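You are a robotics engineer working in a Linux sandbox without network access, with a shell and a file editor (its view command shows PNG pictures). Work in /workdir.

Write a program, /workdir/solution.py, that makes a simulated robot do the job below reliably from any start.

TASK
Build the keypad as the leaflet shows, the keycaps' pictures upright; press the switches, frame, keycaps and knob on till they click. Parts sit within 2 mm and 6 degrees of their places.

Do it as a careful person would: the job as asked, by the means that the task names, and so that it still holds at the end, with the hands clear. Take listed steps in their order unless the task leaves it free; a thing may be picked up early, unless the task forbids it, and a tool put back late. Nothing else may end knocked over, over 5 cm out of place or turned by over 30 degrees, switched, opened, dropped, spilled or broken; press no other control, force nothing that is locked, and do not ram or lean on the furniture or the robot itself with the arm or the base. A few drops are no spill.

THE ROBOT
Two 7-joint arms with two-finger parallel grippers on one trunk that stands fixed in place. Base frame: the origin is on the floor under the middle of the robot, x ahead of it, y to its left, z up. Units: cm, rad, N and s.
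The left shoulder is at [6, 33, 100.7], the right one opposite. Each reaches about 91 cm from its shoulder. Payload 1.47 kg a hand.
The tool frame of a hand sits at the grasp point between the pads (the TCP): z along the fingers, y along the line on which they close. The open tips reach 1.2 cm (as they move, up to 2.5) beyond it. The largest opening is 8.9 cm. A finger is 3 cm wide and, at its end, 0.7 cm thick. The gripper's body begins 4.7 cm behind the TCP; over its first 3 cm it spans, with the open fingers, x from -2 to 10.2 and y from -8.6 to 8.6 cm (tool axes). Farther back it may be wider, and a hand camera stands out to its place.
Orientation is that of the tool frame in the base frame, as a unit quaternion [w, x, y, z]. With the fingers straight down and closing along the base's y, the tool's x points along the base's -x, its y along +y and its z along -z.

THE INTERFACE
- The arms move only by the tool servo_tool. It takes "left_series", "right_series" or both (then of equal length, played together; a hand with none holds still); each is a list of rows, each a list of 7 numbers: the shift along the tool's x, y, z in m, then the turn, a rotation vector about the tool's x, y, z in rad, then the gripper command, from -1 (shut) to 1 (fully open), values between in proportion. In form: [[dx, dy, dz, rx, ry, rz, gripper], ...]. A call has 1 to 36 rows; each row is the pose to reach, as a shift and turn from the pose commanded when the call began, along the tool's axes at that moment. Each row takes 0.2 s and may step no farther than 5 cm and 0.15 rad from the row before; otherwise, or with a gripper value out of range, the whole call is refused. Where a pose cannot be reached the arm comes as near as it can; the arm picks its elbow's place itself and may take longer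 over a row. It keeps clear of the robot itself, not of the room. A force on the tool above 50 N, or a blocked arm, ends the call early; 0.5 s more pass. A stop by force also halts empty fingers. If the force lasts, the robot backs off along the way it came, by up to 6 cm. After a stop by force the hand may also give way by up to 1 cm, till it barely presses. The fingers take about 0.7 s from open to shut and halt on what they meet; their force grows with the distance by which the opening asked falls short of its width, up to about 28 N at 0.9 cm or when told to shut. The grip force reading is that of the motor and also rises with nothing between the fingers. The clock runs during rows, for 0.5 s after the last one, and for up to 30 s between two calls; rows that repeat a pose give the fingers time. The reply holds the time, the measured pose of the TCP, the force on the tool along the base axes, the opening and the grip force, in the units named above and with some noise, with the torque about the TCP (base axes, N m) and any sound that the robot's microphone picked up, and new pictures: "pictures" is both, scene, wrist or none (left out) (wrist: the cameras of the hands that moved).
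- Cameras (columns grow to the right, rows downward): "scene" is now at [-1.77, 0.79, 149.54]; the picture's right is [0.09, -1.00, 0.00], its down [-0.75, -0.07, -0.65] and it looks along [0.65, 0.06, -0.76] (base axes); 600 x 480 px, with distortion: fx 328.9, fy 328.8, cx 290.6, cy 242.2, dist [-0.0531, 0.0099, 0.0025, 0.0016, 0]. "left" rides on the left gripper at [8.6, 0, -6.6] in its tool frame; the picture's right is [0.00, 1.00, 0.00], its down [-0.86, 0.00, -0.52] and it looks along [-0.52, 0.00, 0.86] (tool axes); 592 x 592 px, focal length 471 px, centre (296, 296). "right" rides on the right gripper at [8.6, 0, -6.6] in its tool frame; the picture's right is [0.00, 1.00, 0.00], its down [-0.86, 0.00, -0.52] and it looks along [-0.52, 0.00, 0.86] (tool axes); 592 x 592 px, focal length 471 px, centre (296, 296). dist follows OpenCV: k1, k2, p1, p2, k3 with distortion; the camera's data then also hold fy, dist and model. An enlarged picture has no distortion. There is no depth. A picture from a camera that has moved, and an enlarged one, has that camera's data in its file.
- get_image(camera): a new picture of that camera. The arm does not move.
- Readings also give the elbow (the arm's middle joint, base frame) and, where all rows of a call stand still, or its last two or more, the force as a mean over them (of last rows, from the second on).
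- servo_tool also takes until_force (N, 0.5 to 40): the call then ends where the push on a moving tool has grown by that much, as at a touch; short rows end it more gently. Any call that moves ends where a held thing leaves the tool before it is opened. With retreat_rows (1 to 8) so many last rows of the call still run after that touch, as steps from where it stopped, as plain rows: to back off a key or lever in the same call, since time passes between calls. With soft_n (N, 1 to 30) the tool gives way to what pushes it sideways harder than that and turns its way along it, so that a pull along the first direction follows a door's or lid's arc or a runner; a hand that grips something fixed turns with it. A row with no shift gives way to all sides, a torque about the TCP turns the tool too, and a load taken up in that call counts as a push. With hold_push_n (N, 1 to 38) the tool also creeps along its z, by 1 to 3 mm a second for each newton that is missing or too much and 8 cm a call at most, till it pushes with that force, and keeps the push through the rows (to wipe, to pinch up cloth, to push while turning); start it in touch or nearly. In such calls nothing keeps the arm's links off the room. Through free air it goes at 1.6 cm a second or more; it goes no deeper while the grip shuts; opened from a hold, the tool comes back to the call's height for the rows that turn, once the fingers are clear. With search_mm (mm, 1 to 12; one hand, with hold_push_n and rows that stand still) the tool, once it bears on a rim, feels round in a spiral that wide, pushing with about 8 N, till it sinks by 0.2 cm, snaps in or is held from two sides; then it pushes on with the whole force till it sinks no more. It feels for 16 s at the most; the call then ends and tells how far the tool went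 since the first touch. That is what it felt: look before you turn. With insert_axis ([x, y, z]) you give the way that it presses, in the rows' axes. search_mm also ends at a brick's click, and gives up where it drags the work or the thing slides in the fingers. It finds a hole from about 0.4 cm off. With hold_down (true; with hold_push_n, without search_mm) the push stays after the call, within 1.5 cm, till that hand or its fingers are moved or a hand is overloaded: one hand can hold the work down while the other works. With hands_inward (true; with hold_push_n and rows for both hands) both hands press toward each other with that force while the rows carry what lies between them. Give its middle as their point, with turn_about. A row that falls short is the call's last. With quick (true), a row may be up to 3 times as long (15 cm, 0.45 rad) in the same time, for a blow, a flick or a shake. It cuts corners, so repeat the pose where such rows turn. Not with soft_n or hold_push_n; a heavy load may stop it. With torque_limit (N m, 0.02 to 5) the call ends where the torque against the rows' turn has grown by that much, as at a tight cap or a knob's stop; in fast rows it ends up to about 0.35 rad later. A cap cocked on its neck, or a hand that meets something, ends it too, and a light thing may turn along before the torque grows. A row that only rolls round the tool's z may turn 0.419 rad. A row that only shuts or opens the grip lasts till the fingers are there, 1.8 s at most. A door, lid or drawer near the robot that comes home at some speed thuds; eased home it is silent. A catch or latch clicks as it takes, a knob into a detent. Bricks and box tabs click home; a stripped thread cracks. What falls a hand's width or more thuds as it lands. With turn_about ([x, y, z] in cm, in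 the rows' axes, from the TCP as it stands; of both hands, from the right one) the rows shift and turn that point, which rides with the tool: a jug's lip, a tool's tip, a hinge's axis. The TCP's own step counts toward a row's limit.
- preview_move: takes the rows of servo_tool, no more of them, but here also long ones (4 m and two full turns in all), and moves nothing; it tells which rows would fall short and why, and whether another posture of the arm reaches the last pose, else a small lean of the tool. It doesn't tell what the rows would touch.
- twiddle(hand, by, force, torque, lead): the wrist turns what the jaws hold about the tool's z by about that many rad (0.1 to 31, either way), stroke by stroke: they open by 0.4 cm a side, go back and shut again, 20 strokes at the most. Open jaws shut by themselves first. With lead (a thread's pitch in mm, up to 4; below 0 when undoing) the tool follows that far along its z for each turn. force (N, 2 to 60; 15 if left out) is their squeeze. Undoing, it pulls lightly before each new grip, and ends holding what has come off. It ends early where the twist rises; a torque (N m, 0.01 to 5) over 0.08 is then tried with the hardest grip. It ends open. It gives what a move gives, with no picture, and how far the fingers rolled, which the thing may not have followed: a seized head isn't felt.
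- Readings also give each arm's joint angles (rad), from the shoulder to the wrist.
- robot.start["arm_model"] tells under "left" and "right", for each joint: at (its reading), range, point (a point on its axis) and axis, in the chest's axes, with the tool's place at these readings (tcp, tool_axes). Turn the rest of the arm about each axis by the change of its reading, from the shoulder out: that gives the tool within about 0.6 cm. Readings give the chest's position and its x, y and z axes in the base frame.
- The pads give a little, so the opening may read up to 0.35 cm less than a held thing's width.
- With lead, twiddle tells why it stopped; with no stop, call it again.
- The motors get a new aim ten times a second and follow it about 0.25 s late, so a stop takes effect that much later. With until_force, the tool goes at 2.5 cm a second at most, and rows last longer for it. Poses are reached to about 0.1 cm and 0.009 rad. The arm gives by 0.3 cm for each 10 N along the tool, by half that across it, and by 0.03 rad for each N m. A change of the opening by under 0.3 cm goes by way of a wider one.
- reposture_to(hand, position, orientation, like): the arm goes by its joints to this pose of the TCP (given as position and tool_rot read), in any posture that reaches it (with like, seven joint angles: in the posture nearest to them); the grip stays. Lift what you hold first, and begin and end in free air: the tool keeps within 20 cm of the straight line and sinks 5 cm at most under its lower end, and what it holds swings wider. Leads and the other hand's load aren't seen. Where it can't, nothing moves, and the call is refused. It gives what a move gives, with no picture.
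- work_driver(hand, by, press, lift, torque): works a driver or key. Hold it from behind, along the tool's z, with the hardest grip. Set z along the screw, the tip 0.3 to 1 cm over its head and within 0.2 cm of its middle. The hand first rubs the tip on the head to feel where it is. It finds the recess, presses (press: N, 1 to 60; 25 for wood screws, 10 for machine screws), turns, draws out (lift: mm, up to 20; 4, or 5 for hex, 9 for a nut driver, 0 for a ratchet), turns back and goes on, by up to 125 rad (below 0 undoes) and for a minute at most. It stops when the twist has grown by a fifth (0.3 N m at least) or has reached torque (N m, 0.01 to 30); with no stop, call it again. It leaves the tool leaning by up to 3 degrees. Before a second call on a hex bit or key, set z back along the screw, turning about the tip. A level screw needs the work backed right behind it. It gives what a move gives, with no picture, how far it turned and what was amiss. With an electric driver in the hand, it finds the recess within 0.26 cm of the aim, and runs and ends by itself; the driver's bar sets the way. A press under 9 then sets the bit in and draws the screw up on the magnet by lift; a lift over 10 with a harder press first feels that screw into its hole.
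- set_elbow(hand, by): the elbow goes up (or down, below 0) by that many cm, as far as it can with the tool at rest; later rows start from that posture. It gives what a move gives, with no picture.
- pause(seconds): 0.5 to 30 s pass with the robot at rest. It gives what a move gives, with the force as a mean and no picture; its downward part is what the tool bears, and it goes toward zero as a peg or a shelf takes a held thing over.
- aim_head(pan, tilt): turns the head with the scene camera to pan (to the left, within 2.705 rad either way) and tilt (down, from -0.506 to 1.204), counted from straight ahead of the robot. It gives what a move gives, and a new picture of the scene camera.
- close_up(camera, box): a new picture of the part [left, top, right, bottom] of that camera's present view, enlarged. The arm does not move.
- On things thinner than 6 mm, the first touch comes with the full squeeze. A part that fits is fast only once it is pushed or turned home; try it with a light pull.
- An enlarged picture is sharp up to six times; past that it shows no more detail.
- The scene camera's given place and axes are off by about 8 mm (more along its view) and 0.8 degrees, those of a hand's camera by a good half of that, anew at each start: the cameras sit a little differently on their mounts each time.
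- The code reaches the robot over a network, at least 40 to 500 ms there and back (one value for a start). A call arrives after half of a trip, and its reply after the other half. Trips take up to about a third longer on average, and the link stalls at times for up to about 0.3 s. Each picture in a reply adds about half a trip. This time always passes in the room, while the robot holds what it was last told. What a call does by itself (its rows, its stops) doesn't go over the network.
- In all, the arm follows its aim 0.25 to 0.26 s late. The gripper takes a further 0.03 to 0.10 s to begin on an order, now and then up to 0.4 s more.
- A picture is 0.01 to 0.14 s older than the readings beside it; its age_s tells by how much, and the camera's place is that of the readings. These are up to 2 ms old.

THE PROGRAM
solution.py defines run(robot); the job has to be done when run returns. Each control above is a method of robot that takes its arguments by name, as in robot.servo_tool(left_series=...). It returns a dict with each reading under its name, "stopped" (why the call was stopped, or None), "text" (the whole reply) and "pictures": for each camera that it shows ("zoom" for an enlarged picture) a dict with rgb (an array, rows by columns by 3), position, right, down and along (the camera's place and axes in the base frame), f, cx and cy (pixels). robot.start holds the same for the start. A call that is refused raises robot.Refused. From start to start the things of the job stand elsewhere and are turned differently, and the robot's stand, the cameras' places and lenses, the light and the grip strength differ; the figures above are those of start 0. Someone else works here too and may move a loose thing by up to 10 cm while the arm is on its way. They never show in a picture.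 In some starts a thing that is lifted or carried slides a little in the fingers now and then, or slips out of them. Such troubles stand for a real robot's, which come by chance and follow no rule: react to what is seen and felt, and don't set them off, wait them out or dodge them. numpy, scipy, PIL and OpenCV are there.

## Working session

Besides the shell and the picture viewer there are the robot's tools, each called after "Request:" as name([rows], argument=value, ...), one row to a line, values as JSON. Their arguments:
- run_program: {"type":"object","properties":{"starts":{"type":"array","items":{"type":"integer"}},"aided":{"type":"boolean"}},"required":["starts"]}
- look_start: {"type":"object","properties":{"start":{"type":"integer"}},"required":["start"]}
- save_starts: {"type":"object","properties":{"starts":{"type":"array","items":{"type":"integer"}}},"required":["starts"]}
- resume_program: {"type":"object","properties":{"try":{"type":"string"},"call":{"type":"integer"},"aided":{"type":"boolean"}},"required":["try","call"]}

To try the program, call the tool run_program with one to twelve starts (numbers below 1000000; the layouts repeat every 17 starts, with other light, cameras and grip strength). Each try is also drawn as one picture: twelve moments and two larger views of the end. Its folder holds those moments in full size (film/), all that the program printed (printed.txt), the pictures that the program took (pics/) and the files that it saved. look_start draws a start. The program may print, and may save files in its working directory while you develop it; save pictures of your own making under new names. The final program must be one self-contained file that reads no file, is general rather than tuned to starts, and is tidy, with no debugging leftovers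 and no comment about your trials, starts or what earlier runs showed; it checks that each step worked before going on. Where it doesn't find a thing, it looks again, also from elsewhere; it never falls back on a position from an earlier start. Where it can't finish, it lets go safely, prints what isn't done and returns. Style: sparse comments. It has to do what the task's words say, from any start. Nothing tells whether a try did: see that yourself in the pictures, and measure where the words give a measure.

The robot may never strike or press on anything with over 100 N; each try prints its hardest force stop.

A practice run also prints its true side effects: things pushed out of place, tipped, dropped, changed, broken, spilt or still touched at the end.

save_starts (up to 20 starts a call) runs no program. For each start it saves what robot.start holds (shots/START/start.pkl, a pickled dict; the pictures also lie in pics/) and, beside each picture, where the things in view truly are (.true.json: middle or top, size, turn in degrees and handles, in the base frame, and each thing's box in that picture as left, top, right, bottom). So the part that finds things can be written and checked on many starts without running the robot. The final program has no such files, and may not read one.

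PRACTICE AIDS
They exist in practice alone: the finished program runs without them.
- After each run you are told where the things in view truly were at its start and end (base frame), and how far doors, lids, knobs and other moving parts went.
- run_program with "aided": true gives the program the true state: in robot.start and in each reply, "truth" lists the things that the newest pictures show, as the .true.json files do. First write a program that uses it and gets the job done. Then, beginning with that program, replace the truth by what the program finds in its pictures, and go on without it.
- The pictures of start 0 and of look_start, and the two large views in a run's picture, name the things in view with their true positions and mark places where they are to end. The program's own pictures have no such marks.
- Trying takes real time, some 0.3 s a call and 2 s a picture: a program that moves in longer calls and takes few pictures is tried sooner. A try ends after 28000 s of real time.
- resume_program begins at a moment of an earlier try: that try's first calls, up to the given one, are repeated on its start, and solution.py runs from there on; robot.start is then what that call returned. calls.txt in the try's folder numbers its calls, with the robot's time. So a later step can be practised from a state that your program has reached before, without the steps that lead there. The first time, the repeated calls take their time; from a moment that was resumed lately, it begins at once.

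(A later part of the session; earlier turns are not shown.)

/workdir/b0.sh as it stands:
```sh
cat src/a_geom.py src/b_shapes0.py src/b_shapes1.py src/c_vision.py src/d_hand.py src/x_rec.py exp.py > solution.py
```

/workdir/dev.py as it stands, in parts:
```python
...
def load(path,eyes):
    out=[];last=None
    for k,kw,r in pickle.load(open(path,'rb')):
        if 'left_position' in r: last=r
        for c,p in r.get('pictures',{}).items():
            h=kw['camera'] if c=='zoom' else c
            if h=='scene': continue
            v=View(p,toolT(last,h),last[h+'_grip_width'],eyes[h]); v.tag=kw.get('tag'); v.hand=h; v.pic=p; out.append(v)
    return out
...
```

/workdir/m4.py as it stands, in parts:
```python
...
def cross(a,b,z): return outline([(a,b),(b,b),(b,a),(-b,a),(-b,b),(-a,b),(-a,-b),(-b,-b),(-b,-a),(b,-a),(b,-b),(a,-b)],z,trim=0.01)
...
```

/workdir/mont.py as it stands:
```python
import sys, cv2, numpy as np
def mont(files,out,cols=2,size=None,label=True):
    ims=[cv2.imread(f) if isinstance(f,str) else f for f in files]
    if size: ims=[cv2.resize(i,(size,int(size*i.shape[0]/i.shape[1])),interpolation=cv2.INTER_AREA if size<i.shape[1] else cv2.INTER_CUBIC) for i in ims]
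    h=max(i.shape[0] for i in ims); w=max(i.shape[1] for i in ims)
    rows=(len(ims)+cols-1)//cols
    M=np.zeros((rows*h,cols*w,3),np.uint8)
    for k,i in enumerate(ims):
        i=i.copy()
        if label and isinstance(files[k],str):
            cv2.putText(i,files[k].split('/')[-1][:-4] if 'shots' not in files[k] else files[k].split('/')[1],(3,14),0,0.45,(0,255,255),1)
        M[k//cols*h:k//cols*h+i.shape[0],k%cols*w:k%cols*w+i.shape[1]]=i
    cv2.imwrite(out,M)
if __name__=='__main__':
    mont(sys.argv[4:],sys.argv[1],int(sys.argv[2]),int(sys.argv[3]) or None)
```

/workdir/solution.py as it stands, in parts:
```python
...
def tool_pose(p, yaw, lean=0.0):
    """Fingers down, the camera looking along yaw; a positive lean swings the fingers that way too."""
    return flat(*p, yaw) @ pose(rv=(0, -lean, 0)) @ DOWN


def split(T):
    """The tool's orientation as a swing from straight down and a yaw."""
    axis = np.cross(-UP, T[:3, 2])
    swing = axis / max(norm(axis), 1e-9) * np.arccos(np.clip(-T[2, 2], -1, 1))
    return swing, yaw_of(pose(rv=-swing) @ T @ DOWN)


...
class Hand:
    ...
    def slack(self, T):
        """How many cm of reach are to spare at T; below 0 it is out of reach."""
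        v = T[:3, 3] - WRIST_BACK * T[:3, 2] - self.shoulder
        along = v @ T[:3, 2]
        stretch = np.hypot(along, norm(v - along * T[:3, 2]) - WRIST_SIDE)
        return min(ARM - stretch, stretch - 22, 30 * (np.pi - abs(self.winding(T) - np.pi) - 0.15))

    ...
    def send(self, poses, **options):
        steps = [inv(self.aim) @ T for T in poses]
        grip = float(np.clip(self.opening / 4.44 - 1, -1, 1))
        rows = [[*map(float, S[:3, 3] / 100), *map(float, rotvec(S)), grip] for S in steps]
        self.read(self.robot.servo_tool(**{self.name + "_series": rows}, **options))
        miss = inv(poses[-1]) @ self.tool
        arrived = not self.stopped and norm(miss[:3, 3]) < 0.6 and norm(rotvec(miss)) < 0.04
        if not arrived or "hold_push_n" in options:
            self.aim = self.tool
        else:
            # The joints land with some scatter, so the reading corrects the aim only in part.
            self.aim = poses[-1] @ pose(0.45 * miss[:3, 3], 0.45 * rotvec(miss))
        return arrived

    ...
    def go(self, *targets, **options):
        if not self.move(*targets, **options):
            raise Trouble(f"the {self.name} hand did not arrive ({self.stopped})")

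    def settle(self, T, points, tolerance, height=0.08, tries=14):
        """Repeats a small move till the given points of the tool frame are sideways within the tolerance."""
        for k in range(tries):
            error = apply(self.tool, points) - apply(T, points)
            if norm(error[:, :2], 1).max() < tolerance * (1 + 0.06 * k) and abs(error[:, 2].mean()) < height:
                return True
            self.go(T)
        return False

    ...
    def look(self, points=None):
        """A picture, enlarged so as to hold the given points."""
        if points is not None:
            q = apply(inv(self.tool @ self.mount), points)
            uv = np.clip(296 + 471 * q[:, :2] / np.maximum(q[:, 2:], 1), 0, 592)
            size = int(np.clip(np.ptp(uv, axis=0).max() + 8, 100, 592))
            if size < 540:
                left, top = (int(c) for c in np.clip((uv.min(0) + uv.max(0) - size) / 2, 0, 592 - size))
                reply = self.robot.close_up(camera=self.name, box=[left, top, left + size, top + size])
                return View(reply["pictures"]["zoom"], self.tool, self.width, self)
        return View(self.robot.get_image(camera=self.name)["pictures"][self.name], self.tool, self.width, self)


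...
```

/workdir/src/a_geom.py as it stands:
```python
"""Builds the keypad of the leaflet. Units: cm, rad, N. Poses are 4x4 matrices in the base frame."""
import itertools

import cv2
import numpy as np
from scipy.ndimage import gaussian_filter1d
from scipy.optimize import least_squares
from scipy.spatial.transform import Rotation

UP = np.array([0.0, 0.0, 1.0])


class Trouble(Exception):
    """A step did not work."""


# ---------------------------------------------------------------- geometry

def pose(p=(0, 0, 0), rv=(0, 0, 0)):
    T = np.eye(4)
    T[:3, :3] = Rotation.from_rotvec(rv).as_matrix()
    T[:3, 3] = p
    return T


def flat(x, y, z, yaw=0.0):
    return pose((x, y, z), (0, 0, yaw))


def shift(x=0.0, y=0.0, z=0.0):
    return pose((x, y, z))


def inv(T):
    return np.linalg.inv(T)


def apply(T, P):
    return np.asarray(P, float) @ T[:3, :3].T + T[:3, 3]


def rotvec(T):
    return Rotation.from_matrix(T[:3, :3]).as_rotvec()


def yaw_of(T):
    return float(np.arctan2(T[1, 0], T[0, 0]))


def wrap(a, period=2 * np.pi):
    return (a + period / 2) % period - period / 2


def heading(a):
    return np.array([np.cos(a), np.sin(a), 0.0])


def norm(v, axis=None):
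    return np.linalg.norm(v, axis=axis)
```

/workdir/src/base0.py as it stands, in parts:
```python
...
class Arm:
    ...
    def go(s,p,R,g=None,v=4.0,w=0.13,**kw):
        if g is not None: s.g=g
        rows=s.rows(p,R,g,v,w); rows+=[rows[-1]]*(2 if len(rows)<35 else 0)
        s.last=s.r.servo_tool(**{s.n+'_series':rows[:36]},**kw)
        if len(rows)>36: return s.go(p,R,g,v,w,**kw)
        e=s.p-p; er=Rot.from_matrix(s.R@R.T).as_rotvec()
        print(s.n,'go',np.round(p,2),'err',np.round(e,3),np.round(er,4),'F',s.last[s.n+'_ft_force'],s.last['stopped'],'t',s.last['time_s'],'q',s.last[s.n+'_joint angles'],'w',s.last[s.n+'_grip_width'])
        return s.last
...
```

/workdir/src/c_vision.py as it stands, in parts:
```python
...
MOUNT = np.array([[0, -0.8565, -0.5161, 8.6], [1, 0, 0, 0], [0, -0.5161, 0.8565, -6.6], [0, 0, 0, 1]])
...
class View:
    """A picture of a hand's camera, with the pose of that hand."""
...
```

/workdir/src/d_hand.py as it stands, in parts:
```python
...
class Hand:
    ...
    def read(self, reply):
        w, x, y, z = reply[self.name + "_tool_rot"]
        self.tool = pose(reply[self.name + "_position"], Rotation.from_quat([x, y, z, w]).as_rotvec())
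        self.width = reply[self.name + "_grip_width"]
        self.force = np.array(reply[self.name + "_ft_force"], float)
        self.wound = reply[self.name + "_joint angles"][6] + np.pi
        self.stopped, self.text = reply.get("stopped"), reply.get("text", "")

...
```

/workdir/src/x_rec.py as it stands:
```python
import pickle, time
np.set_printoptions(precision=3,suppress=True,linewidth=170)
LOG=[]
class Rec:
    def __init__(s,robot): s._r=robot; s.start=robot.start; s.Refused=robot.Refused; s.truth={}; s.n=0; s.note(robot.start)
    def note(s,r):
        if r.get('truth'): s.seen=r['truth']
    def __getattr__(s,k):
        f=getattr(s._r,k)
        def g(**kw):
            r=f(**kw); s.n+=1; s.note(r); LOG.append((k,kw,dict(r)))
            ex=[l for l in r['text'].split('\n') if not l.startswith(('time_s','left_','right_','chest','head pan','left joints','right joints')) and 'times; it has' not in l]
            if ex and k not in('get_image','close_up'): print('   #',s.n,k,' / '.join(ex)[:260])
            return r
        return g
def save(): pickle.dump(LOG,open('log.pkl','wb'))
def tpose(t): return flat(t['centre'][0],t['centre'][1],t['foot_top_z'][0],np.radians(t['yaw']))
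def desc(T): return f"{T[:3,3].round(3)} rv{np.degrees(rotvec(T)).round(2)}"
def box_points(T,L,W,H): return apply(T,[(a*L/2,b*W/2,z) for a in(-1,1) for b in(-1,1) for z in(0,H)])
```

View /workdir/v/a.png

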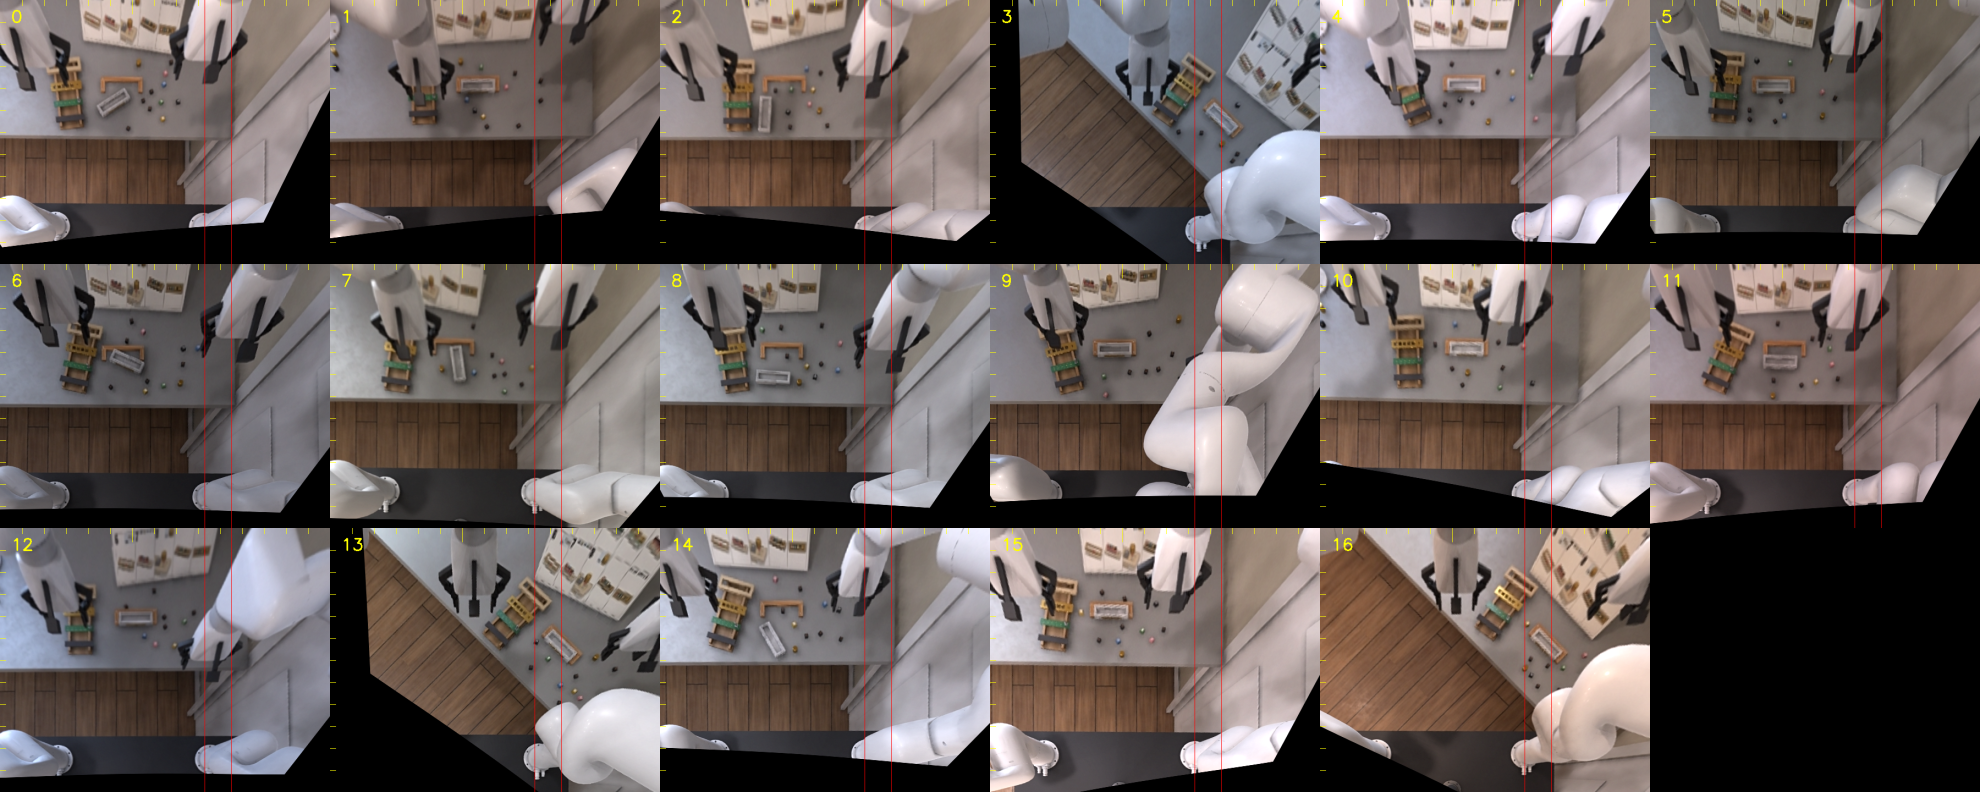

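```bash
cd /workdir
cat > k1.py <<'E'
import pickle,numpy as np
exec(open('src/a_geom.py').read())
np.set_printoptions(precision=2,suppress=True,linewidth=170)
s=pickle.load(open('shots/0/start.pkl','rb'))
class K:
    def __init__(k,name):
        m=s['arm_model'][name]; k.at=np.array(m['at']); k.p=np.array(m['point'])+s['chest position']; k.a=np.array(m['axis']); k.a/=norm(k.a,1)[:,None]
        k.T=np.eye(4); k.T[:3,:3]=np.array(m['tool_axes']).T; k.T[:3,3]=np.array(m['tcp'])+s['chest position']; k.T=pose(k.T[:3,3],rotvec(k.T))
    def fk(k,q):
        M=np.eye(4); P=[];A=[]
        for p,a,d in zip(k.p,k.a,q-k.at):
            P.append(apply(M,p));A.append(M[:3,:3]@a)
            M=M@shift(*p)@pose(rv=a*d)@shift(*-p)
        T=M@k.T; P=np.array(P);A=np.array(A)
        return T,np.vstack([np.cross(A,T[:3,3]-P).T,A.T]),P
    def ik(k,q,G,W=np.ones(7),n=6):
        for _ in range(n):
            T,J,P=k.fk(q); e=np.r_[G[:3,3]-T[:3,3],rotvec(G@inv(T))]
            J=J*W; q=q+W*(J.T@np.linalg.solve(J@J.T+1e-4*np.eye(6),e))
        return q
def tool(r,n):
    w,x,y,z=r[n+'_tool_rot']; return pose(r[n+'_position'],Rotation.from_quat([x,y,z,w]).as_rotvec())
if __name__=='__main__':
  L=pickle.load(open('runs/005_start0/log.pkl','rb'))
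  for name in('right','left'):
    k=K(name); prev=s; cnt=0
    for e in L:
        r=e[2]
        if e[0]=='servo_tool' and name+'_series' in e[1]:
            q=np.array(prev[name+'_joint angles']); T0=k.fk(q)[0]
            for row in e[1][name+'_series']:
                q=k.ik(q,T0@pose(np.array(row[:3])*100,row[3:6]),n=3)
            qq=np.array(r[name+'_joint angles'])
            cnt+=1
            if cnt<24: print(name,qq,'pred err',q-qq,'elbow',k.fk(qq)[2][3],np.array(r[name+'_elbow']),'fk err',k.fk(qq)[0][:3,3]-r[name+'_position'])
        if name+'_joint angles' in r: prev=r
E
python3 k1.py
```

```text
right [ 0.67 -0.29 -0.3   2.09 -0.09  1.34 -2.74] pred err [-0.09 -0.02 -0.15  0.15 -0.06 -0.14 -0.2 ] elbow [  4.05 -36.54 130.19] [  4.15 -36.55 130.37] fk err [ 0.01 -0.01  0.01]
right [ 0.27  1.26 -0.22  0.38  0.26  1.73 -2.95] pred err [-2.91  9.6   1.2   1.27  2.41 14.12 -0.25] elbow [ 34.67 -26.2  104.85] [ 34.86 -26.22 104.91] fk err [ 0.02 -0.02  0.07]
right [ 0.26  1.27 -0.14  0.43  0.17  1.59 -2.94] pred err [-0.03  0.36  0.14 -0.53 -0.17  0.02  0.03] elbow [ 34.7  -26.11 104.45] [ 34.7  -26.07 104.38] fk err [0.02 0.02 0.04]
right [ 0.41  0.76 -0.15  1.37  0.18  1.27 -2.93] pred err [-0.26  0.    0.36  0.01 -0.24 -0.01  0.14] elbow [ 28.27 -24.24 118.39] [ 28.23 -24.29 118.6 ] fk err [-0.06  0.02  0.05]
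right [ 0.44  0.73 -0.16  1.57  0.15  0.87 -2.92] pred err [ 0.02  0.   -0.01  0.    0.   -0.    0.  ] elbow [ 27.49 -23.93 119.17] [ 27.67 -23.76 119.07] fk err [-0.06 -0.05 -0.07]
right [ 0.29  1.16 -0.11  0.66  0.16  1.58 -2.93] pred err [-0.01  0.09 -0.01 -0.16  0.01  0.08  0.01] elbow [ 33.89 -25.41 107.77] [ 33.8  -25.38 107.78] fk err [-0.01 -0.    0.04]
right [ 0.33  1.04 -0.14  0.99  0.14  1.12 -2.94] pred err [ 0.01 -0.02 -0.01  0.03  0.01 -0.02 -0.01] elbow [ 32.65 -24.56 110.91] [ 32.42 -24.34 111.14] fk err [-0.   -0.01  0.03]
right [ 0.47  0.51 -0.16  1.79  0.17  1.1  -2.92] pred err [-0.03 -0.01  0.04  0.01 -0.01 -0.    0.01] elbow [ 23.17 -25.26 123.74] [ 23.08 -25.2  123.78] fk err [ 0.03 -0.04 -0.01]
right [ 0.5   0.51 -0.17  1.94  0.13  0.7  -2.9 ] pred err [ 0.01  0.   -0.01 -0.    0.01  0.   -0.  ] elbow [ 22.83 -24.77 123.82] [ 22.93 -25.19 123.89] fk err [-0.02  0.03  0.02]
right [ 0.32  0.71 -0.19  1.46  0.17  1.25 -3.06] pred err [-0.   -0.01  0.01  0.01 -0.01 -0.01  0.  ] elbow [ 28.13 -26.74 119.58] [ 28.16 -26.79 119.68] fk err [-0.05  0.08  0.01]
right [ 0.29  0.67 -0.13  1.66  0.11  0.82 -3.03] pred err [ 0.06  0.02 -0.07 -0.01  0.06  0.01 -0.04] elbow [ 27.41 -27.22 120.55] [ 27.44 -27.22 120.44] fk err [-0.    0.01  0.01]
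right [ 0.45  0.76 -0.02  1.44  0.02  0.94 -2.72] pred err [ 0.06  0.01 -0.08 -0.02  0.07  0.02 -0.03] elbow [ 27.72 -22.67 118.23] [ 28.12 -22.82 118.13] fk err [-0.    0.03  0.03]
right [ 0.38  1.3   0.03  0.44  0.07  1.65 -2.75] pred err [  3.1   -2.8    0.83  -6.67  27.43 -12.14  -6.34] elbow [ 33.47 -21.87 103.37] [ 33.64 -21.97 103.3 ] fk err [ 0.   -0.05  0.01]
right [ 0.64  0.78 -0.28  1.43  0.25  0.96 -1.58] pred err [-0.03 -0.    0.04  0.   -0.04 -0.    0.03] elbow [ 26.26 -19.71 117.99] [ 26.41 -19.6  118.12] fk err [-0.07  0.11  0.03]
right [ 0.9   0.97 -0.46  1.2  -0.05  1.16 -1.24] pred err [ 0.01 -0.01 -0.01  0.02  0.01 -0.01 -0.01] elbow [ 24.52 -13.43 113.33] [ 24.49 -13.65 112.97] fk err [-0.   -0.06  0.04]
right [ 0.29  0.79 -0.06  1.45  0.57  1.01 -1.95] pred err [-0.01 -0.    0.01  0.   -0.01 -0.    0.01] elbow [ 29.52 -26.22 117.63] [ 29.49 -26.19 117.7 ] fk err [ 0.05 -0.09  0.02]
right [ 0.82  0.83 -0.53  1.43  0.45  1.01 -0.11] pred err [ 0.01 -0.   -0.01  0.01  0.01 -0.   -0.01] elbow [ 24.77 -16.74 117.1 ] [ 24.86 -16.65 117.39] fk err [-0.03 -0.02 -0.03]
right [ 0.93  0.58 -0.43  2.04  0.63  0.18 -0.29] pred err [ 0.01  0.01 -0.01 -0.01  0.01  0.   -0.  ] elbow [ 19.69 -18.27 122.64] [ 19.56 -18.23 122.55] fk err [-0.06  0.03 -0.  ]
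right [ 1.01  0.97 -0.85  1.4   0.76  1.11  1.32] pred err [-0.   -0.    0.01 -0.01 -0.01  0.01  0.  ] elbow [ 23.18 -12.94 114.42] [ 23.21 -12.92 114.44] fk err [ 0.01 -0.07 -0.05]
right [ 1.05  1.04 -0.95  1.36  0.86  1.18  2.07] pred err [ 0. -0. -0.  0.  0. -0.  0.] elbow [ 22.98 -11.87 112.99] [ 23.13 -11.71 113.1 ] fk err [ 0.02 -0.1  -0.05]
left [ 0.64  0.13 -0.51  2.23  0.08  0.8  -2.95] pred err [ 0.03  0.01 -0.03 -0.01  0.02  0.01 -0.02] elbow [ 14.28  30.04 129.14] [ 14.31  30.18 128.98] fk err [-0.02 -0.02 -0.01]
left [ 0.53  0.35 -0.47  1.92  0.21  0.92 -3.06] pred err [ 0.03 -0.01 -0.03  0.01 -0.   -0.01  0.  ] elbow [ 19.72  27.67 126.57] [ 19.82  27.83 126.5 ] fk err [-0.02 -0.07  0.04]
left [ 0.22  0.76 -0.25  1.2   0.21  1.55 -3.06] pred err [ 0.1   0.03 -0.16 -0.01  0.11  0.02 -0.06] elbow [ 29.6   29.14 118.41] [ 29.74  29.15 118.2 ] fk err [-0.03  0.01 -0.04]
left [ 0.29  0.58 -0.27  1.57  0.18  1.02 -3.05] pred err [ 0.01 -0.   -0.01  0.01  0.01 -0.01 -0.01] elbow [ 25.74  28.56 122.52] [ 25.93  28.57 122.6 ] fk err [-0.01  0.01  0.04]
left [ 0.2   0.8  -0.24  1.09  0.18  1.26 -3.05] pred err [ 0.01  0.01 -0.02 -0.01  0.02  0.01 -0.01] elbow [ 30.34  29.38 117.44] [ 30.28  29.39 117.22] fk err [-0.03  0.02 -0.03]
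left [ 0.35  0.48 -0.36  1.68  0.34  1.14 -2.38] pred err [-0.   -0.    0.01  0.01 -0.01 -0.01  0.01] elbow [ 23.44  28.68 124.43] [ 23.11  28.58 124.46] fk err [-0.    0.   -0.01]
left [ 0.69  0.26 -0.54  2.08  0.18  0.84 -1.4 ] pred err [-0.02 -0.    0.02  0.   -0.01 -0.    0.  ] elbow [ 16.89  27.46 127.84] [ 16.85  27.65 127.57] fk err [ 0.02 -0.03  0.01]
left [ 0.57  0.46 -0.5   1.77  0.26  0.97 -1.48] pred err [ 0.01  0.01 -0.02 -0.    0.01  0.   -0.01] elbow [ 21.72  25.82 124.93] [ 21.47  25.53 124.88] fk err [ 0.   -0.    0.03]
left [ 0.3   0.4  -0.4   1.85  0.61  0.99 -1.89] pred err [ 0.01  0.   -0.01 -0.    0.    0.    0.  ] elbow [ 21.7   30.32 125.84] [ 21.59  30.14 125.82] fk err [-0.01 -0.06 -0.02]
left [ 0.45  0.73 -0.48  1.39  0.35  1.11 -1.53] pred err [-0.02 -0.01  0.03 -0.01 -0.02  0.    0.01] elbow [ 27.73  25.11 119.44] [ 27.77  25.22 119.42] fk err [ 0.01 -0.05  0.03]
left [ 0.36  0.84 -0.46  1.18  0.36  1.2  -1.54] pred err [ 0.02 -0.01 -0.01  0.02  0.   -0.01  0.  ] elbow [ 30.15  26.3  116.75] [ 30.22  26.16 117.05] fk err [ 0.   -0.08 -0.  ]
left [ 0.68  0.39 -0.66  1.94  0.48  0.8  -0.91] pred err [-0.02  0.    0.02 -0.   -0.01 -0.   -0.  ] elbow [ 19.71  26.14 126.21] [ 19.75  26.35 126.33] fk err [-0.05 -0.02 -0.02]
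left [ 0.91  0.42 -0.87  1.99  0.4   0.91 -0.04] pred err [-0.01 -0.    0.01  0.   -0.   -0.   -0.  ] elbow [ 18.38  23.63 126.1 ] [ 18.37  23.36 126.01] fk err [-0.03 -0.06 -0.  ]
left [ 0.7   0.61 -0.77  1.67  0.48  1.06 -0.1 ] pred err [ 0.01  0.01 -0.02 -0.01  0.01  0.01  0.  ] elbow [ 23.59  22.91 122.49] [ 23.66  22.81 122.44] fk err [-0.06 -0.13 -0.04]
left [ 1.05  0.31 -0.93  2.22  0.36  0.42 -0.01] pred err [ 0.02  0.   -0.02  0.    0.01 -0.   -0.01] elbow [ 15.58  24.8  127.66] [ 15.54  24.67 127.66] fk err [-0.08 -0.06 -0.07]
left [ 0.46  0.88 -0.67  1.2   0.53  1.23 -0.07] pred err [ 0.   -0.    0.    0.02 -0.   -0.02 -0.01] elbow [ 29.93  24.65 116.3 ] [ 30.11  24.85 116.55] fk err [-0.03 -0.02  0.04]
left [ 0.37  0.98 -0.64  1.    0.53  1.31 -0.06] pred err [-0.    0.   -0.   -0.    0.01  0.   -0.  ] elbow [ 32.03  26.34 113.5 ] [ 31.96  26.3  113.59] fk err [ 0.   -0.09  0.03]
left [ 1.04  0.59 -1.04  1.89  0.47  0.87  0.72] pred err [-0.01 -0.    0.01 -0.01 -0.01  0.01  0.01] elbow [ 19.32  19.32 123.53] [ 19.32  19.19 123.37] fk err [-0.02  0.01  0.03]
left [ 1.22  0.53 -1.25  2.1   0.63  0.96  1.31] pred err [ 0.   -0.01 -0.    0.   -0.01  0.    0.01] elbow [ 16.25  19.45 125.14] [ 16.36  19.64 125.1 ] fk err [-0.02  0.01  0.02]
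left [ 0.95  0.69 -1.11  1.79  0.69  1.11  1.29] pred err [-0.01 -0.01  0.01  0.01 -0.01 -0.01  0.01] elbow [ 21.74  19.12 121.8 ] [ 21.81  19.08 121.79] fk err [0.04 0.01 0.09]
left [ 1.11  0.88 -1.18  1.65  0.49  1.19  1.57] pred err [-0.    0.01 -0.   -0.    0.01  0.   -0.01] elbow [ 20.88  13.67 117.75] [ 20.68  13.93 117.5 ] fk err [ 0.01 -0.13  0.04]
left [ 0.65  0.88 -0.95  1.41  0.72  1.23  1.33] pred err [ 0.01 -0.   -0.01  0.01  0.01 -0.01 -0.  ] elbow [ 28.06  21.53 117.06] [ 28.03  21.81 116.93] fk err [ 0.05 -0.02  0.06]
left [ 0.55  0.95 -0.91  1.24  0.73  1.28  1.35] pred err [-0.    0.   -0.   -0.01  0.    0.   -0.  ] elbow [ 30.04  23.17 115.23] [ 30.19  23.16 115.48] fk err [-0.03 -0.09 -0.  ]
```

```bash
cd /workdir
cat > src/d_hand.py <<'E'
# ---------------------------------------------------------------- hands

DOWN = np.diag([-1.0, 1.0, -1.0, 1.0])
ARM, WRIST_BACK, WRIST_SIDE = 64.9, 24.7, 7.6
ROLL_STOP = -2.8
TUCK = (0.25, 0.5, 1.15)


def tool_pose(p, yaw, lean=0.0):
    """Fingers down, the camera looking along yaw; a positive lean swings the fingers that way too."""
    return flat(*p, yaw) @ pose(rv=(0, -lean, 0)) @ DOWN


def split(T):
    """The tool's orientation as a swing from straight down and a yaw."""
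    axis = np.cross(-UP, T[:3, 2])
    swing = axis / max(norm(axis), 1e-9) * np.arccos(np.clip(-T[2, 2], -1, 1))
    return swing, yaw_of(pose(rv=-swing) @ T @ DOWN)


def raised(T, height):
    return shift(z=height) @ T


def glide(start, end, step, laps=0):
    """Poses along a straight line, with gentle first and last steps."""
    (swing0, yaw0), (swing1, yaw1) = split(start), split(end)
    turn, way = wrap(yaw1 - yaw0) + 2 * np.pi * laps, end[:3, 3] - start[:3, 3]
    n = int(np.ceil(max(norm(way) / step, (abs(turn) + norm(swing1 - swing0)) / 0.14, 1e-6)))
    marks = np.cumsum([0.5] + [1.0] * (n - 1) + [0.5]) / n if n > 2 else np.arange(1, n + 1) / n
    return [pose(start[:3, 3] + s * way, swing0 + s * (swing1 - swing0)) @ flat(0, 0, 0, yaw0 + s * turn) @ DOWN
            for s in marks]


class Arm:
    """The kinematics of one arm. Its tuck is the angle by which the elbow is swung in from straight up."""

    def __init__(self, start, name):
        model, chest = start["arm_model"][name], np.array(start["chest position"])
        self.side = 1 if name == "left" else -1
        self.zero, self.points = np.array(model["at"]), np.array(model["point"]) + chest
        self.axes = np.array(model["axis"]) / norm(model["axis"], 1)[:, None]
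        self.end = pose(model["tcp"] + chest, Rotation.from_matrix(np.transpose(model["tool_axes"])).as_rotvec())
        self.shoulder = self.points[0]

    def forward(self, q):
        """The tool's pose, its Jacobian and the tuck."""
        M, points, axes = np.eye(4), [], []
        for p, a, R in zip(self.points, self.axes, Rotation.from_rotvec(self.axes * (q - self.zero)[:, None]).as_matrix()):
            points.append(apply(M, p))
            axes.append(M[:3, :3] @ a)
            M = M @ np.r_[np.c_[R, p - R @ p], [[0, 0, 0, 1]]]
        T, elbow, line = M @ self.end, points[3] - self.shoulder, points[5] - self.shoulder
        across = np.cross(UP, line)
        tuck = np.arctan2(-self.side * elbow @ across, elbow @ np.cross(line / norm(line), across))
        return T, np.vstack([np.cross(axes, T[:3, 3] - np.array(points)).T, np.transpose(axes)]), tuck

    def follow(self, q, T, tuck=None, rounds=2):
        """The joints at T by the least change from q, as the robot finds them, or with the given tuck."""
        for _ in range(rounds):
            now, J, angle = self.forward(q)
            error = np.r_[T[:3, 3] - now[:3, 3], rotvec(T @ inv(now))]
            if tuck is not None:
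                slope = [(self.forward(q + d)[2] - angle) / 1e-3 for d in np.eye(7) * 1e-3]
                J, error = np.vstack([J, slope]), np.r_[error, tuck - angle]
            change = J.T @ np.linalg.solve(J @ J.T + 1e-3 * np.eye(len(J)), error)
            q = q + change / max(1, norm(change) / 0.4)
        return q

    def posture(self, T, tuck=TUCK[1]):
        """The joints at T with the elbow up and forward."""
        q = np.array([-self.side * self.bearing(T[:3, 3]), 0.6, 0, 1.6, 0, 1.0, 0])
        q[6] = wrap(self.side * (split(T)[1] - self.bearing(T[:3, 3])) - np.pi)
        q = self.follow(q, T, tuck, 9)
        q[6] = (q[6] - ROLL_STOP) % (2 * np.pi) + ROLL_STOP
        return q

    def bearing(self, p):
        return float(np.arctan2(p[1] - self.shoulder[1], p[0] - self.shoulder[0]))

    def slack(self, T):
        """How many cm of reach are to spare at T; below 0 it is out of reach."""
        v = T[:3, 3] - WRIST_BACK * T[:3, 2] - self.shoulder
        along = v @ T[:3, 2]
        stretch = np.hypot(along, norm(v - along * T[:3, 2]) - WRIST_SIDE)
        return min(ARM - stretch, stretch - 26)


class Hand(Arm):
    def __init__(self, robot, name):
        super().__init__(robot.start, name)
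        self.robot, self.name, self.mount = robot, name, MOUNT.copy()
        self.read(robot.start)
        self.aim, self.opening = self.tool, self.width

    def read(self, reply):
        w, x, y, z = reply[self.name + "_tool_rot"]
        self.tool = pose(reply[self.name + "_position"], Rotation.from_quat([x, y, z, w]).as_rotvec())
        self.width = reply[self.name + "_grip_width"]
        self.force = np.array(reply[self.name + "_ft_force"], float)
        self.joints = np.array(reply[self.name + "_joint angles"], float)
        self.stopped, self.text = reply.get("stopped"), reply.get("text", "")

    def reposture(self, T, q):
        x, y, z, w = map(float, Rotation.from_matrix(T[:3, :3]).as_quat())
        self.read(self.robot.reposture_to(hand=self.name, position=T[:3, 3].tolist(), orientation=[w, x, y, z], like=q.tolist()))
        self.aim = self.tool

    def send(self, poses, **options):
        steps = [inv(self.aim) @ T for T in poses]
        grip = float(np.clip(self.opening / 4.44 - 1, -1, 1))
        rows = [[*map(float, S[:3, 3] / 100), *map(float, rotvec(S)), grip] for S in steps]
        self.read(self.robot.servo_tool(**{self.name + "_series": rows}, **options))
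        miss = inv(poses[-1]) @ self.tool
        arrived = not self.stopped and norm(miss[:3, 3]) < 0.6 and norm(rotvec(miss)) < 0.04
        if not arrived or "hold_push_n" in options:
            self.aim = self.tool
        else:
            # The joints land with some scatter, so the reading corrects the aim only in part.
            self.aim = poses[-1] @ pose(0.45 * miss[:3, 3], 0.45 * rotvec(miss))
        return arrived

    def play(self, poses, **options):
        """Goes through the poses; False if it was stopped or fell short."""
        poses = poses + [poses[-1]] * 2
        while poses:
            n = 1
            while n < min(36, len(poses)) and norm(rotvec(inv(self.aim) @ poses[n])) < 2.9:
                n += 1
            if not self.send(poses[:n], **options) and (self.stopped or n == len(poses)):
                return False
            poses = poses[n:]
        return True

    def move(self, *targets, step=4.0, **options):
        return self.play(sum((glide(a, b, step) for a, b in zip((self.aim,) + targets, targets)), []), **options)

    def go(self, *targets, **options):
        if not self.move(*targets, **options):
            raise Trouble(f"the {self.name} hand did not arrive ({self.stopped})")

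    def route(self, T):
        """Poses on the way to T that keep the wrist off its stop, and the tucks that they would bring."""
        laps = 0
        for _ in range(2):
            poses, q, tucks = glide(self.aim, T, 4.0, laps), self.joints, []
            for P in poses:
                q = self.follow(q, P)
                tucks.append(self.forward(q)[2])
            over = int((q[6] - ROLL_STOP) // (2 * np.pi))
            if not over:
                break
            laps -= self.side * over
        return poses, tucks

    def travel(self, T):
        """Goes to T through free air, keeping the elbow in, away from the room."""
        poses, tucks = self.route(T)
        change = max(TUCK[0] - min(tucks), min(0, TUCK[2] - max(tucks)))
        if abs(change) > 0.02:
            tuck = self.forward(self.joints)[2] + change + 0.12 * np.sign(change)
            q = self.follow(self.joints, self.aim, tuck, 6)
            q[6] = np.clip(q[6], -3, 3)
            self.reposture(self.forward(q)[0], q)
            poses = self.route(T)[0]
        if not self.play(poses):
            raise Trouble(f"the {self.name} hand did not get through ({self.stopped})")

    def settle(self, T, points, tolerance, height=0.08, tries=14):
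        """Repeats a small move till the given points of the tool frame are sideways within the tolerance."""
        for k in range(tries):
            error = apply(self.tool, points) - apply(T, points)
            if norm(error[:, :2], 1).max() < tolerance * (1 + 0.06 * k) and abs(error[:, 2].mean()) < height:
                return True
            self.go(T)
        return False

    def open_to(self, width, rows=2):
        self.opening = width
        aim = self.aim
        self.send([aim] * rows)
        if not self.stopped:
            self.aim = aim

    def look(self, points=None):
        """A picture, enlarged so as to hold the given points."""
        if points is not None:
            q = apply(inv(self.tool @ self.mount), points)
            uv = np.clip(296 + 471 * q[:, :2] / np.maximum(q[:, 2:], 1), 0, 592)
            size = int(np.clip(np.ptp(uv, axis=0).max() + 8, 100, 592))
            if size < 540:
                left, top = (int(c) for c in np.clip((uv.min(0) + uv.max(0) - size) / 2, 0, 592 - size))
                reply = self.robot.close_up(camera=self.name, box=[left, top, left + size, top + size])
                return View(reply["pictures"]["zoom"], self.tool, self.width, self)
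        return View(self.robot.get_image(camera=self.name)["pictures"][self.name], self.tool, self.width, self)


E
cat > k2.py <<'E'
from dev import *
exec(open('src/d_hand.py').read())
import time
np.set_printoptions(precision=2,suppress=True,linewidth=170)
for n in range(17):
    s=pickle.load(open(f'shots/{n}/start.pkl','rb'))
    tr=json.load(open(f'shots/{n}/pics/000_scene.true.json')) if 0 else None
    for name in('right','left'):
        a=Arm(s,name); q0=np.array(s[name+'_joint angles'])
        y=-0.0
        T=tool_pose((52,a.side*20,98),a.side*0.9)
        t=time.time(); q=a.posture(T); dt=time.time()-t
        F,_,tk=a.forward(q)
        path=[a.forward(q0+(q-q0)*u) for u in np.linspace(0,1,11)]
        P=np.array([p[0][:3,3] for p in path])
        if name=='right' or n<2: print(n,name,'tuck0 %.2f'%a.forward(q0)[2],q,'err %.3f tuck %.2f'%(norm(F[:3,3]-T[:3,3]),tk),'%.3f'%dt,P.min(0),P.max(0))
E
python3 k2.py
```

```text
0 right tuck0 -0.09 [ 1.7   0.44 -1.61  1.96  0.46  1.24 -2.32] err 0.000 tuck 0.50 0.061 [ 42.98 -20.    94.21] [ 52.   -16.75 106.7 ]
0 left tuck0 -0.20 [ 1.7   0.44 -1.61  1.96  0.46  1.24 -2.32] err 0.000 tuck 0.50 0.060 [40.78 19.72 94.1 ] [ 52.    21.95 106.93]
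1 right tuck0 -0.81 [ 1.7   0.44 -1.61  1.96  0.46  1.24 -2.32] err 0.000 tuck 0.50 0.058 [ 48.01 -27.28  78.49] [ 59.9  -20.    99.16]
1 left tuck0 0.01 [ 1.7   0.44 -1.61  1.96  0.46  1.24 -2.32] err 0.000 tuck 0.50 0.056 [44.83 11.42 91.07] [52.   20.   98.51]
2 right tuck0 -0.07 [ 1.7   0.44 -1.61  1.96  0.46  1.24 -2.32] err 0.000 tuck 0.50 0.059 [ 42.69 -20.13  93.14] [ 52.   -17.62 103.89]
3 right tuck0 0.30 [ 1.7   0.44 -1.61  1.96  0.46  1.24 -2.32] err 0.000 tuck 0.50 0.060 [ 40.43 -49.84  92.95] [ 52.   -20.   106.73]
4 right tuck0 -0.38 [ 1.7   0.44 -1.61  1.96  0.46  1.24 -2.32] err 0.000 tuck 0.50 0.061 [ 47.98 -28.67  96.01] [ 52.   -20.   102.02]
5 right tuck0 -0.17 [ 1.7   0.44 -1.61  1.96  0.46  1.24 -2.32] err 0.000 tuck 0.50 0.058 [ 51.3  -21.44  86.92] [ 55.4  -18.37  98.  ]
6 right tuck0 -0.01 [ 1.7   0.44 -1.61  1.96  0.46  1.24 -2.32] err 0.000 tuck 0.50 0.060 [ 39.91 -23.46  93.22] [ 52.   -20.   106.89]
7 right tuck0 -0.01 [ 1.7   0.44 -1.61  1.96  0.46  1.24 -2.32] err 0.000 tuck 0.50 0.059 [ 41.64 -20.29  93.35] [ 52.   -18.97 106.74]
8 right tuck0 -0.01 [ 1.7   0.44 -1.61  1.96  0.46  1.24 -2.32] err 0.000 tuck 0.50 0.060 [ 40.1  -23.16  92.51] [ 52.   -20.   104.33]
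9 right tuck0 1.20 [ 1.7   0.44 -1.61  1.96  0.46  1.24 -2.32] err 0.000 tuck 0.50 0.062 [ 37.81 -25.24  94.14] [ 52.   -18.67 112.79]
10 right tuck0 -0.11 [ 1.7   0.44 -1.61  1.96  0.46  1.24 -2.32] err 0.000 tuck 0.50 0.071 [ 44.27 -20.    95.04] [ 52.   -13.61 106.02]
11 right tuck0 -0.34 [ 1.7   0.44 -1.61  1.96  0.46  1.24 -2.32] err 0.000 tuck 0.50 0.067 [ 43.78 -20.    96.01] [ 52.   -15.15 104.24]
12 right tuck0 -0.07 [ 1.7   0.44 -1.61  1.96  0.46  1.24 -2.32] err 0.000 tuck 0.50 0.067 [ 33.48 -20.63  90.2 ] [ 52.   -18.18  98.  ]
13 right tuck0 0.21 [ 1.7   0.44 -1.61  1.96  0.46  1.24 -2.32] err 0.000 tuck 0.50 0.035 [ 35.96 -50.68  89.91] [ 52. -20.  98.]
14 right tuck0 0.00 [ 1.7   0.44 -1.61  1.96  0.46  1.24 -2.32] err 0.000 tuck 0.50 0.035 [ 49.85 -20.99  90.37] [ 52.   -18.82  98.  ]
15 right tuck0 -0.03 [ 1.7   0.44 -1.61  1.96  0.46  1.24 -2.32] err 0.000 tuck 0.50 0.033 [ 44.77 -20.    93.45] [ 52.   -11.74 103.25]
16 right tuck0 0.30 [ 1.7   0.44 -1.61  1.96  0.46  1.24 -2.32] err 0.000 tuck 0.50 0.033 [ 43.86 -46.72  91.43] [ 52.   -20.   101.62]
```

```bash
cd /workdir && python3 - <<'E'
s=open('src/d_hand.py').read()
a=s.index("    def reposture(self"); b=s.index("    def send(self")
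s=s[:a]+'''    def reposture(self, goal):
        """Goes to these joint angles in short stages, none of which lets the tool sink."""
        start, floor = self.joints, min(self.tool[2, 3], self.forward(goal)[0][2, 3])
        stages = int(np.abs(goal - start)[:6].max() / 0.6) + 1
        for k in range(1, stages + 1):
            q = start + (goal - start) * k / stages
            T = self.forward(q)[0]
            T = raised(T, max(0, floor - T[2, 3]))
            x, y, z, w = map(float, Rotation.from_matrix(T[:3, :3]).as_quat())
            like = np.clip(self.follow(q, T, rounds=4), -3, 3).tolist()
            self.read(self.robot.reposture_to(hand=self.name, position=T[:3, 3].tolist(), orientation=[w, x, y, z], like=like))
            self.aim = self.tool
            if self.stopped:
                raise Trouble(f"the {self.name} arm is blocked ({self.stopped})")

'''+s[b:]
s=s.replace('''            q = self.follow(self.joints, self.aim, tuck, 6)
            q[6] = np.clip(q[6], -3, 3)
            self.reposture(self.forward(q)[0], q)
''','''            self.reposture(np.clip(self.follow(self.joints, self.aim, tuck, 6), -3, 3))
''').replace("TUCK = (0.25, 0.5, 1.15)","TUCK = (0.15, 0.35, 1.1)")
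open('src/d_hand.py','w').write(s)
E
cat > exp.py <<'E'
def run(robot):
    robot=Rec(robot)
    try: main(robot)
    finally: save()
def main(robot):
    L=Hand(robot,'left'); R=Hand(robot,'right')
    for h in (L,R):
        T=tool_pose((48,h.side*24,98),h.side*0.9); q=h.posture(T)
        h.reposture(q); print(h.name,q,h.joints,desc(inv(T)@h.tool),'tuck',h.forward(h.joints)[2],h.text.split('\n')[0])
    for p,yaw in (((60,-25,90),np.pi),((55,-10,90),0.3),((55,-25,90),-0.2),((48,-24,98),-0.9)):
        R.travel(tool_pose(p,yaw)); print(R.joints,'tuck %.2f'%R.forward(R.joints)[2],LOG[-1][2]['right_elbow'],R.text.split('\n')[0])
E
sh b0.sh
```

```text
(no output)
```

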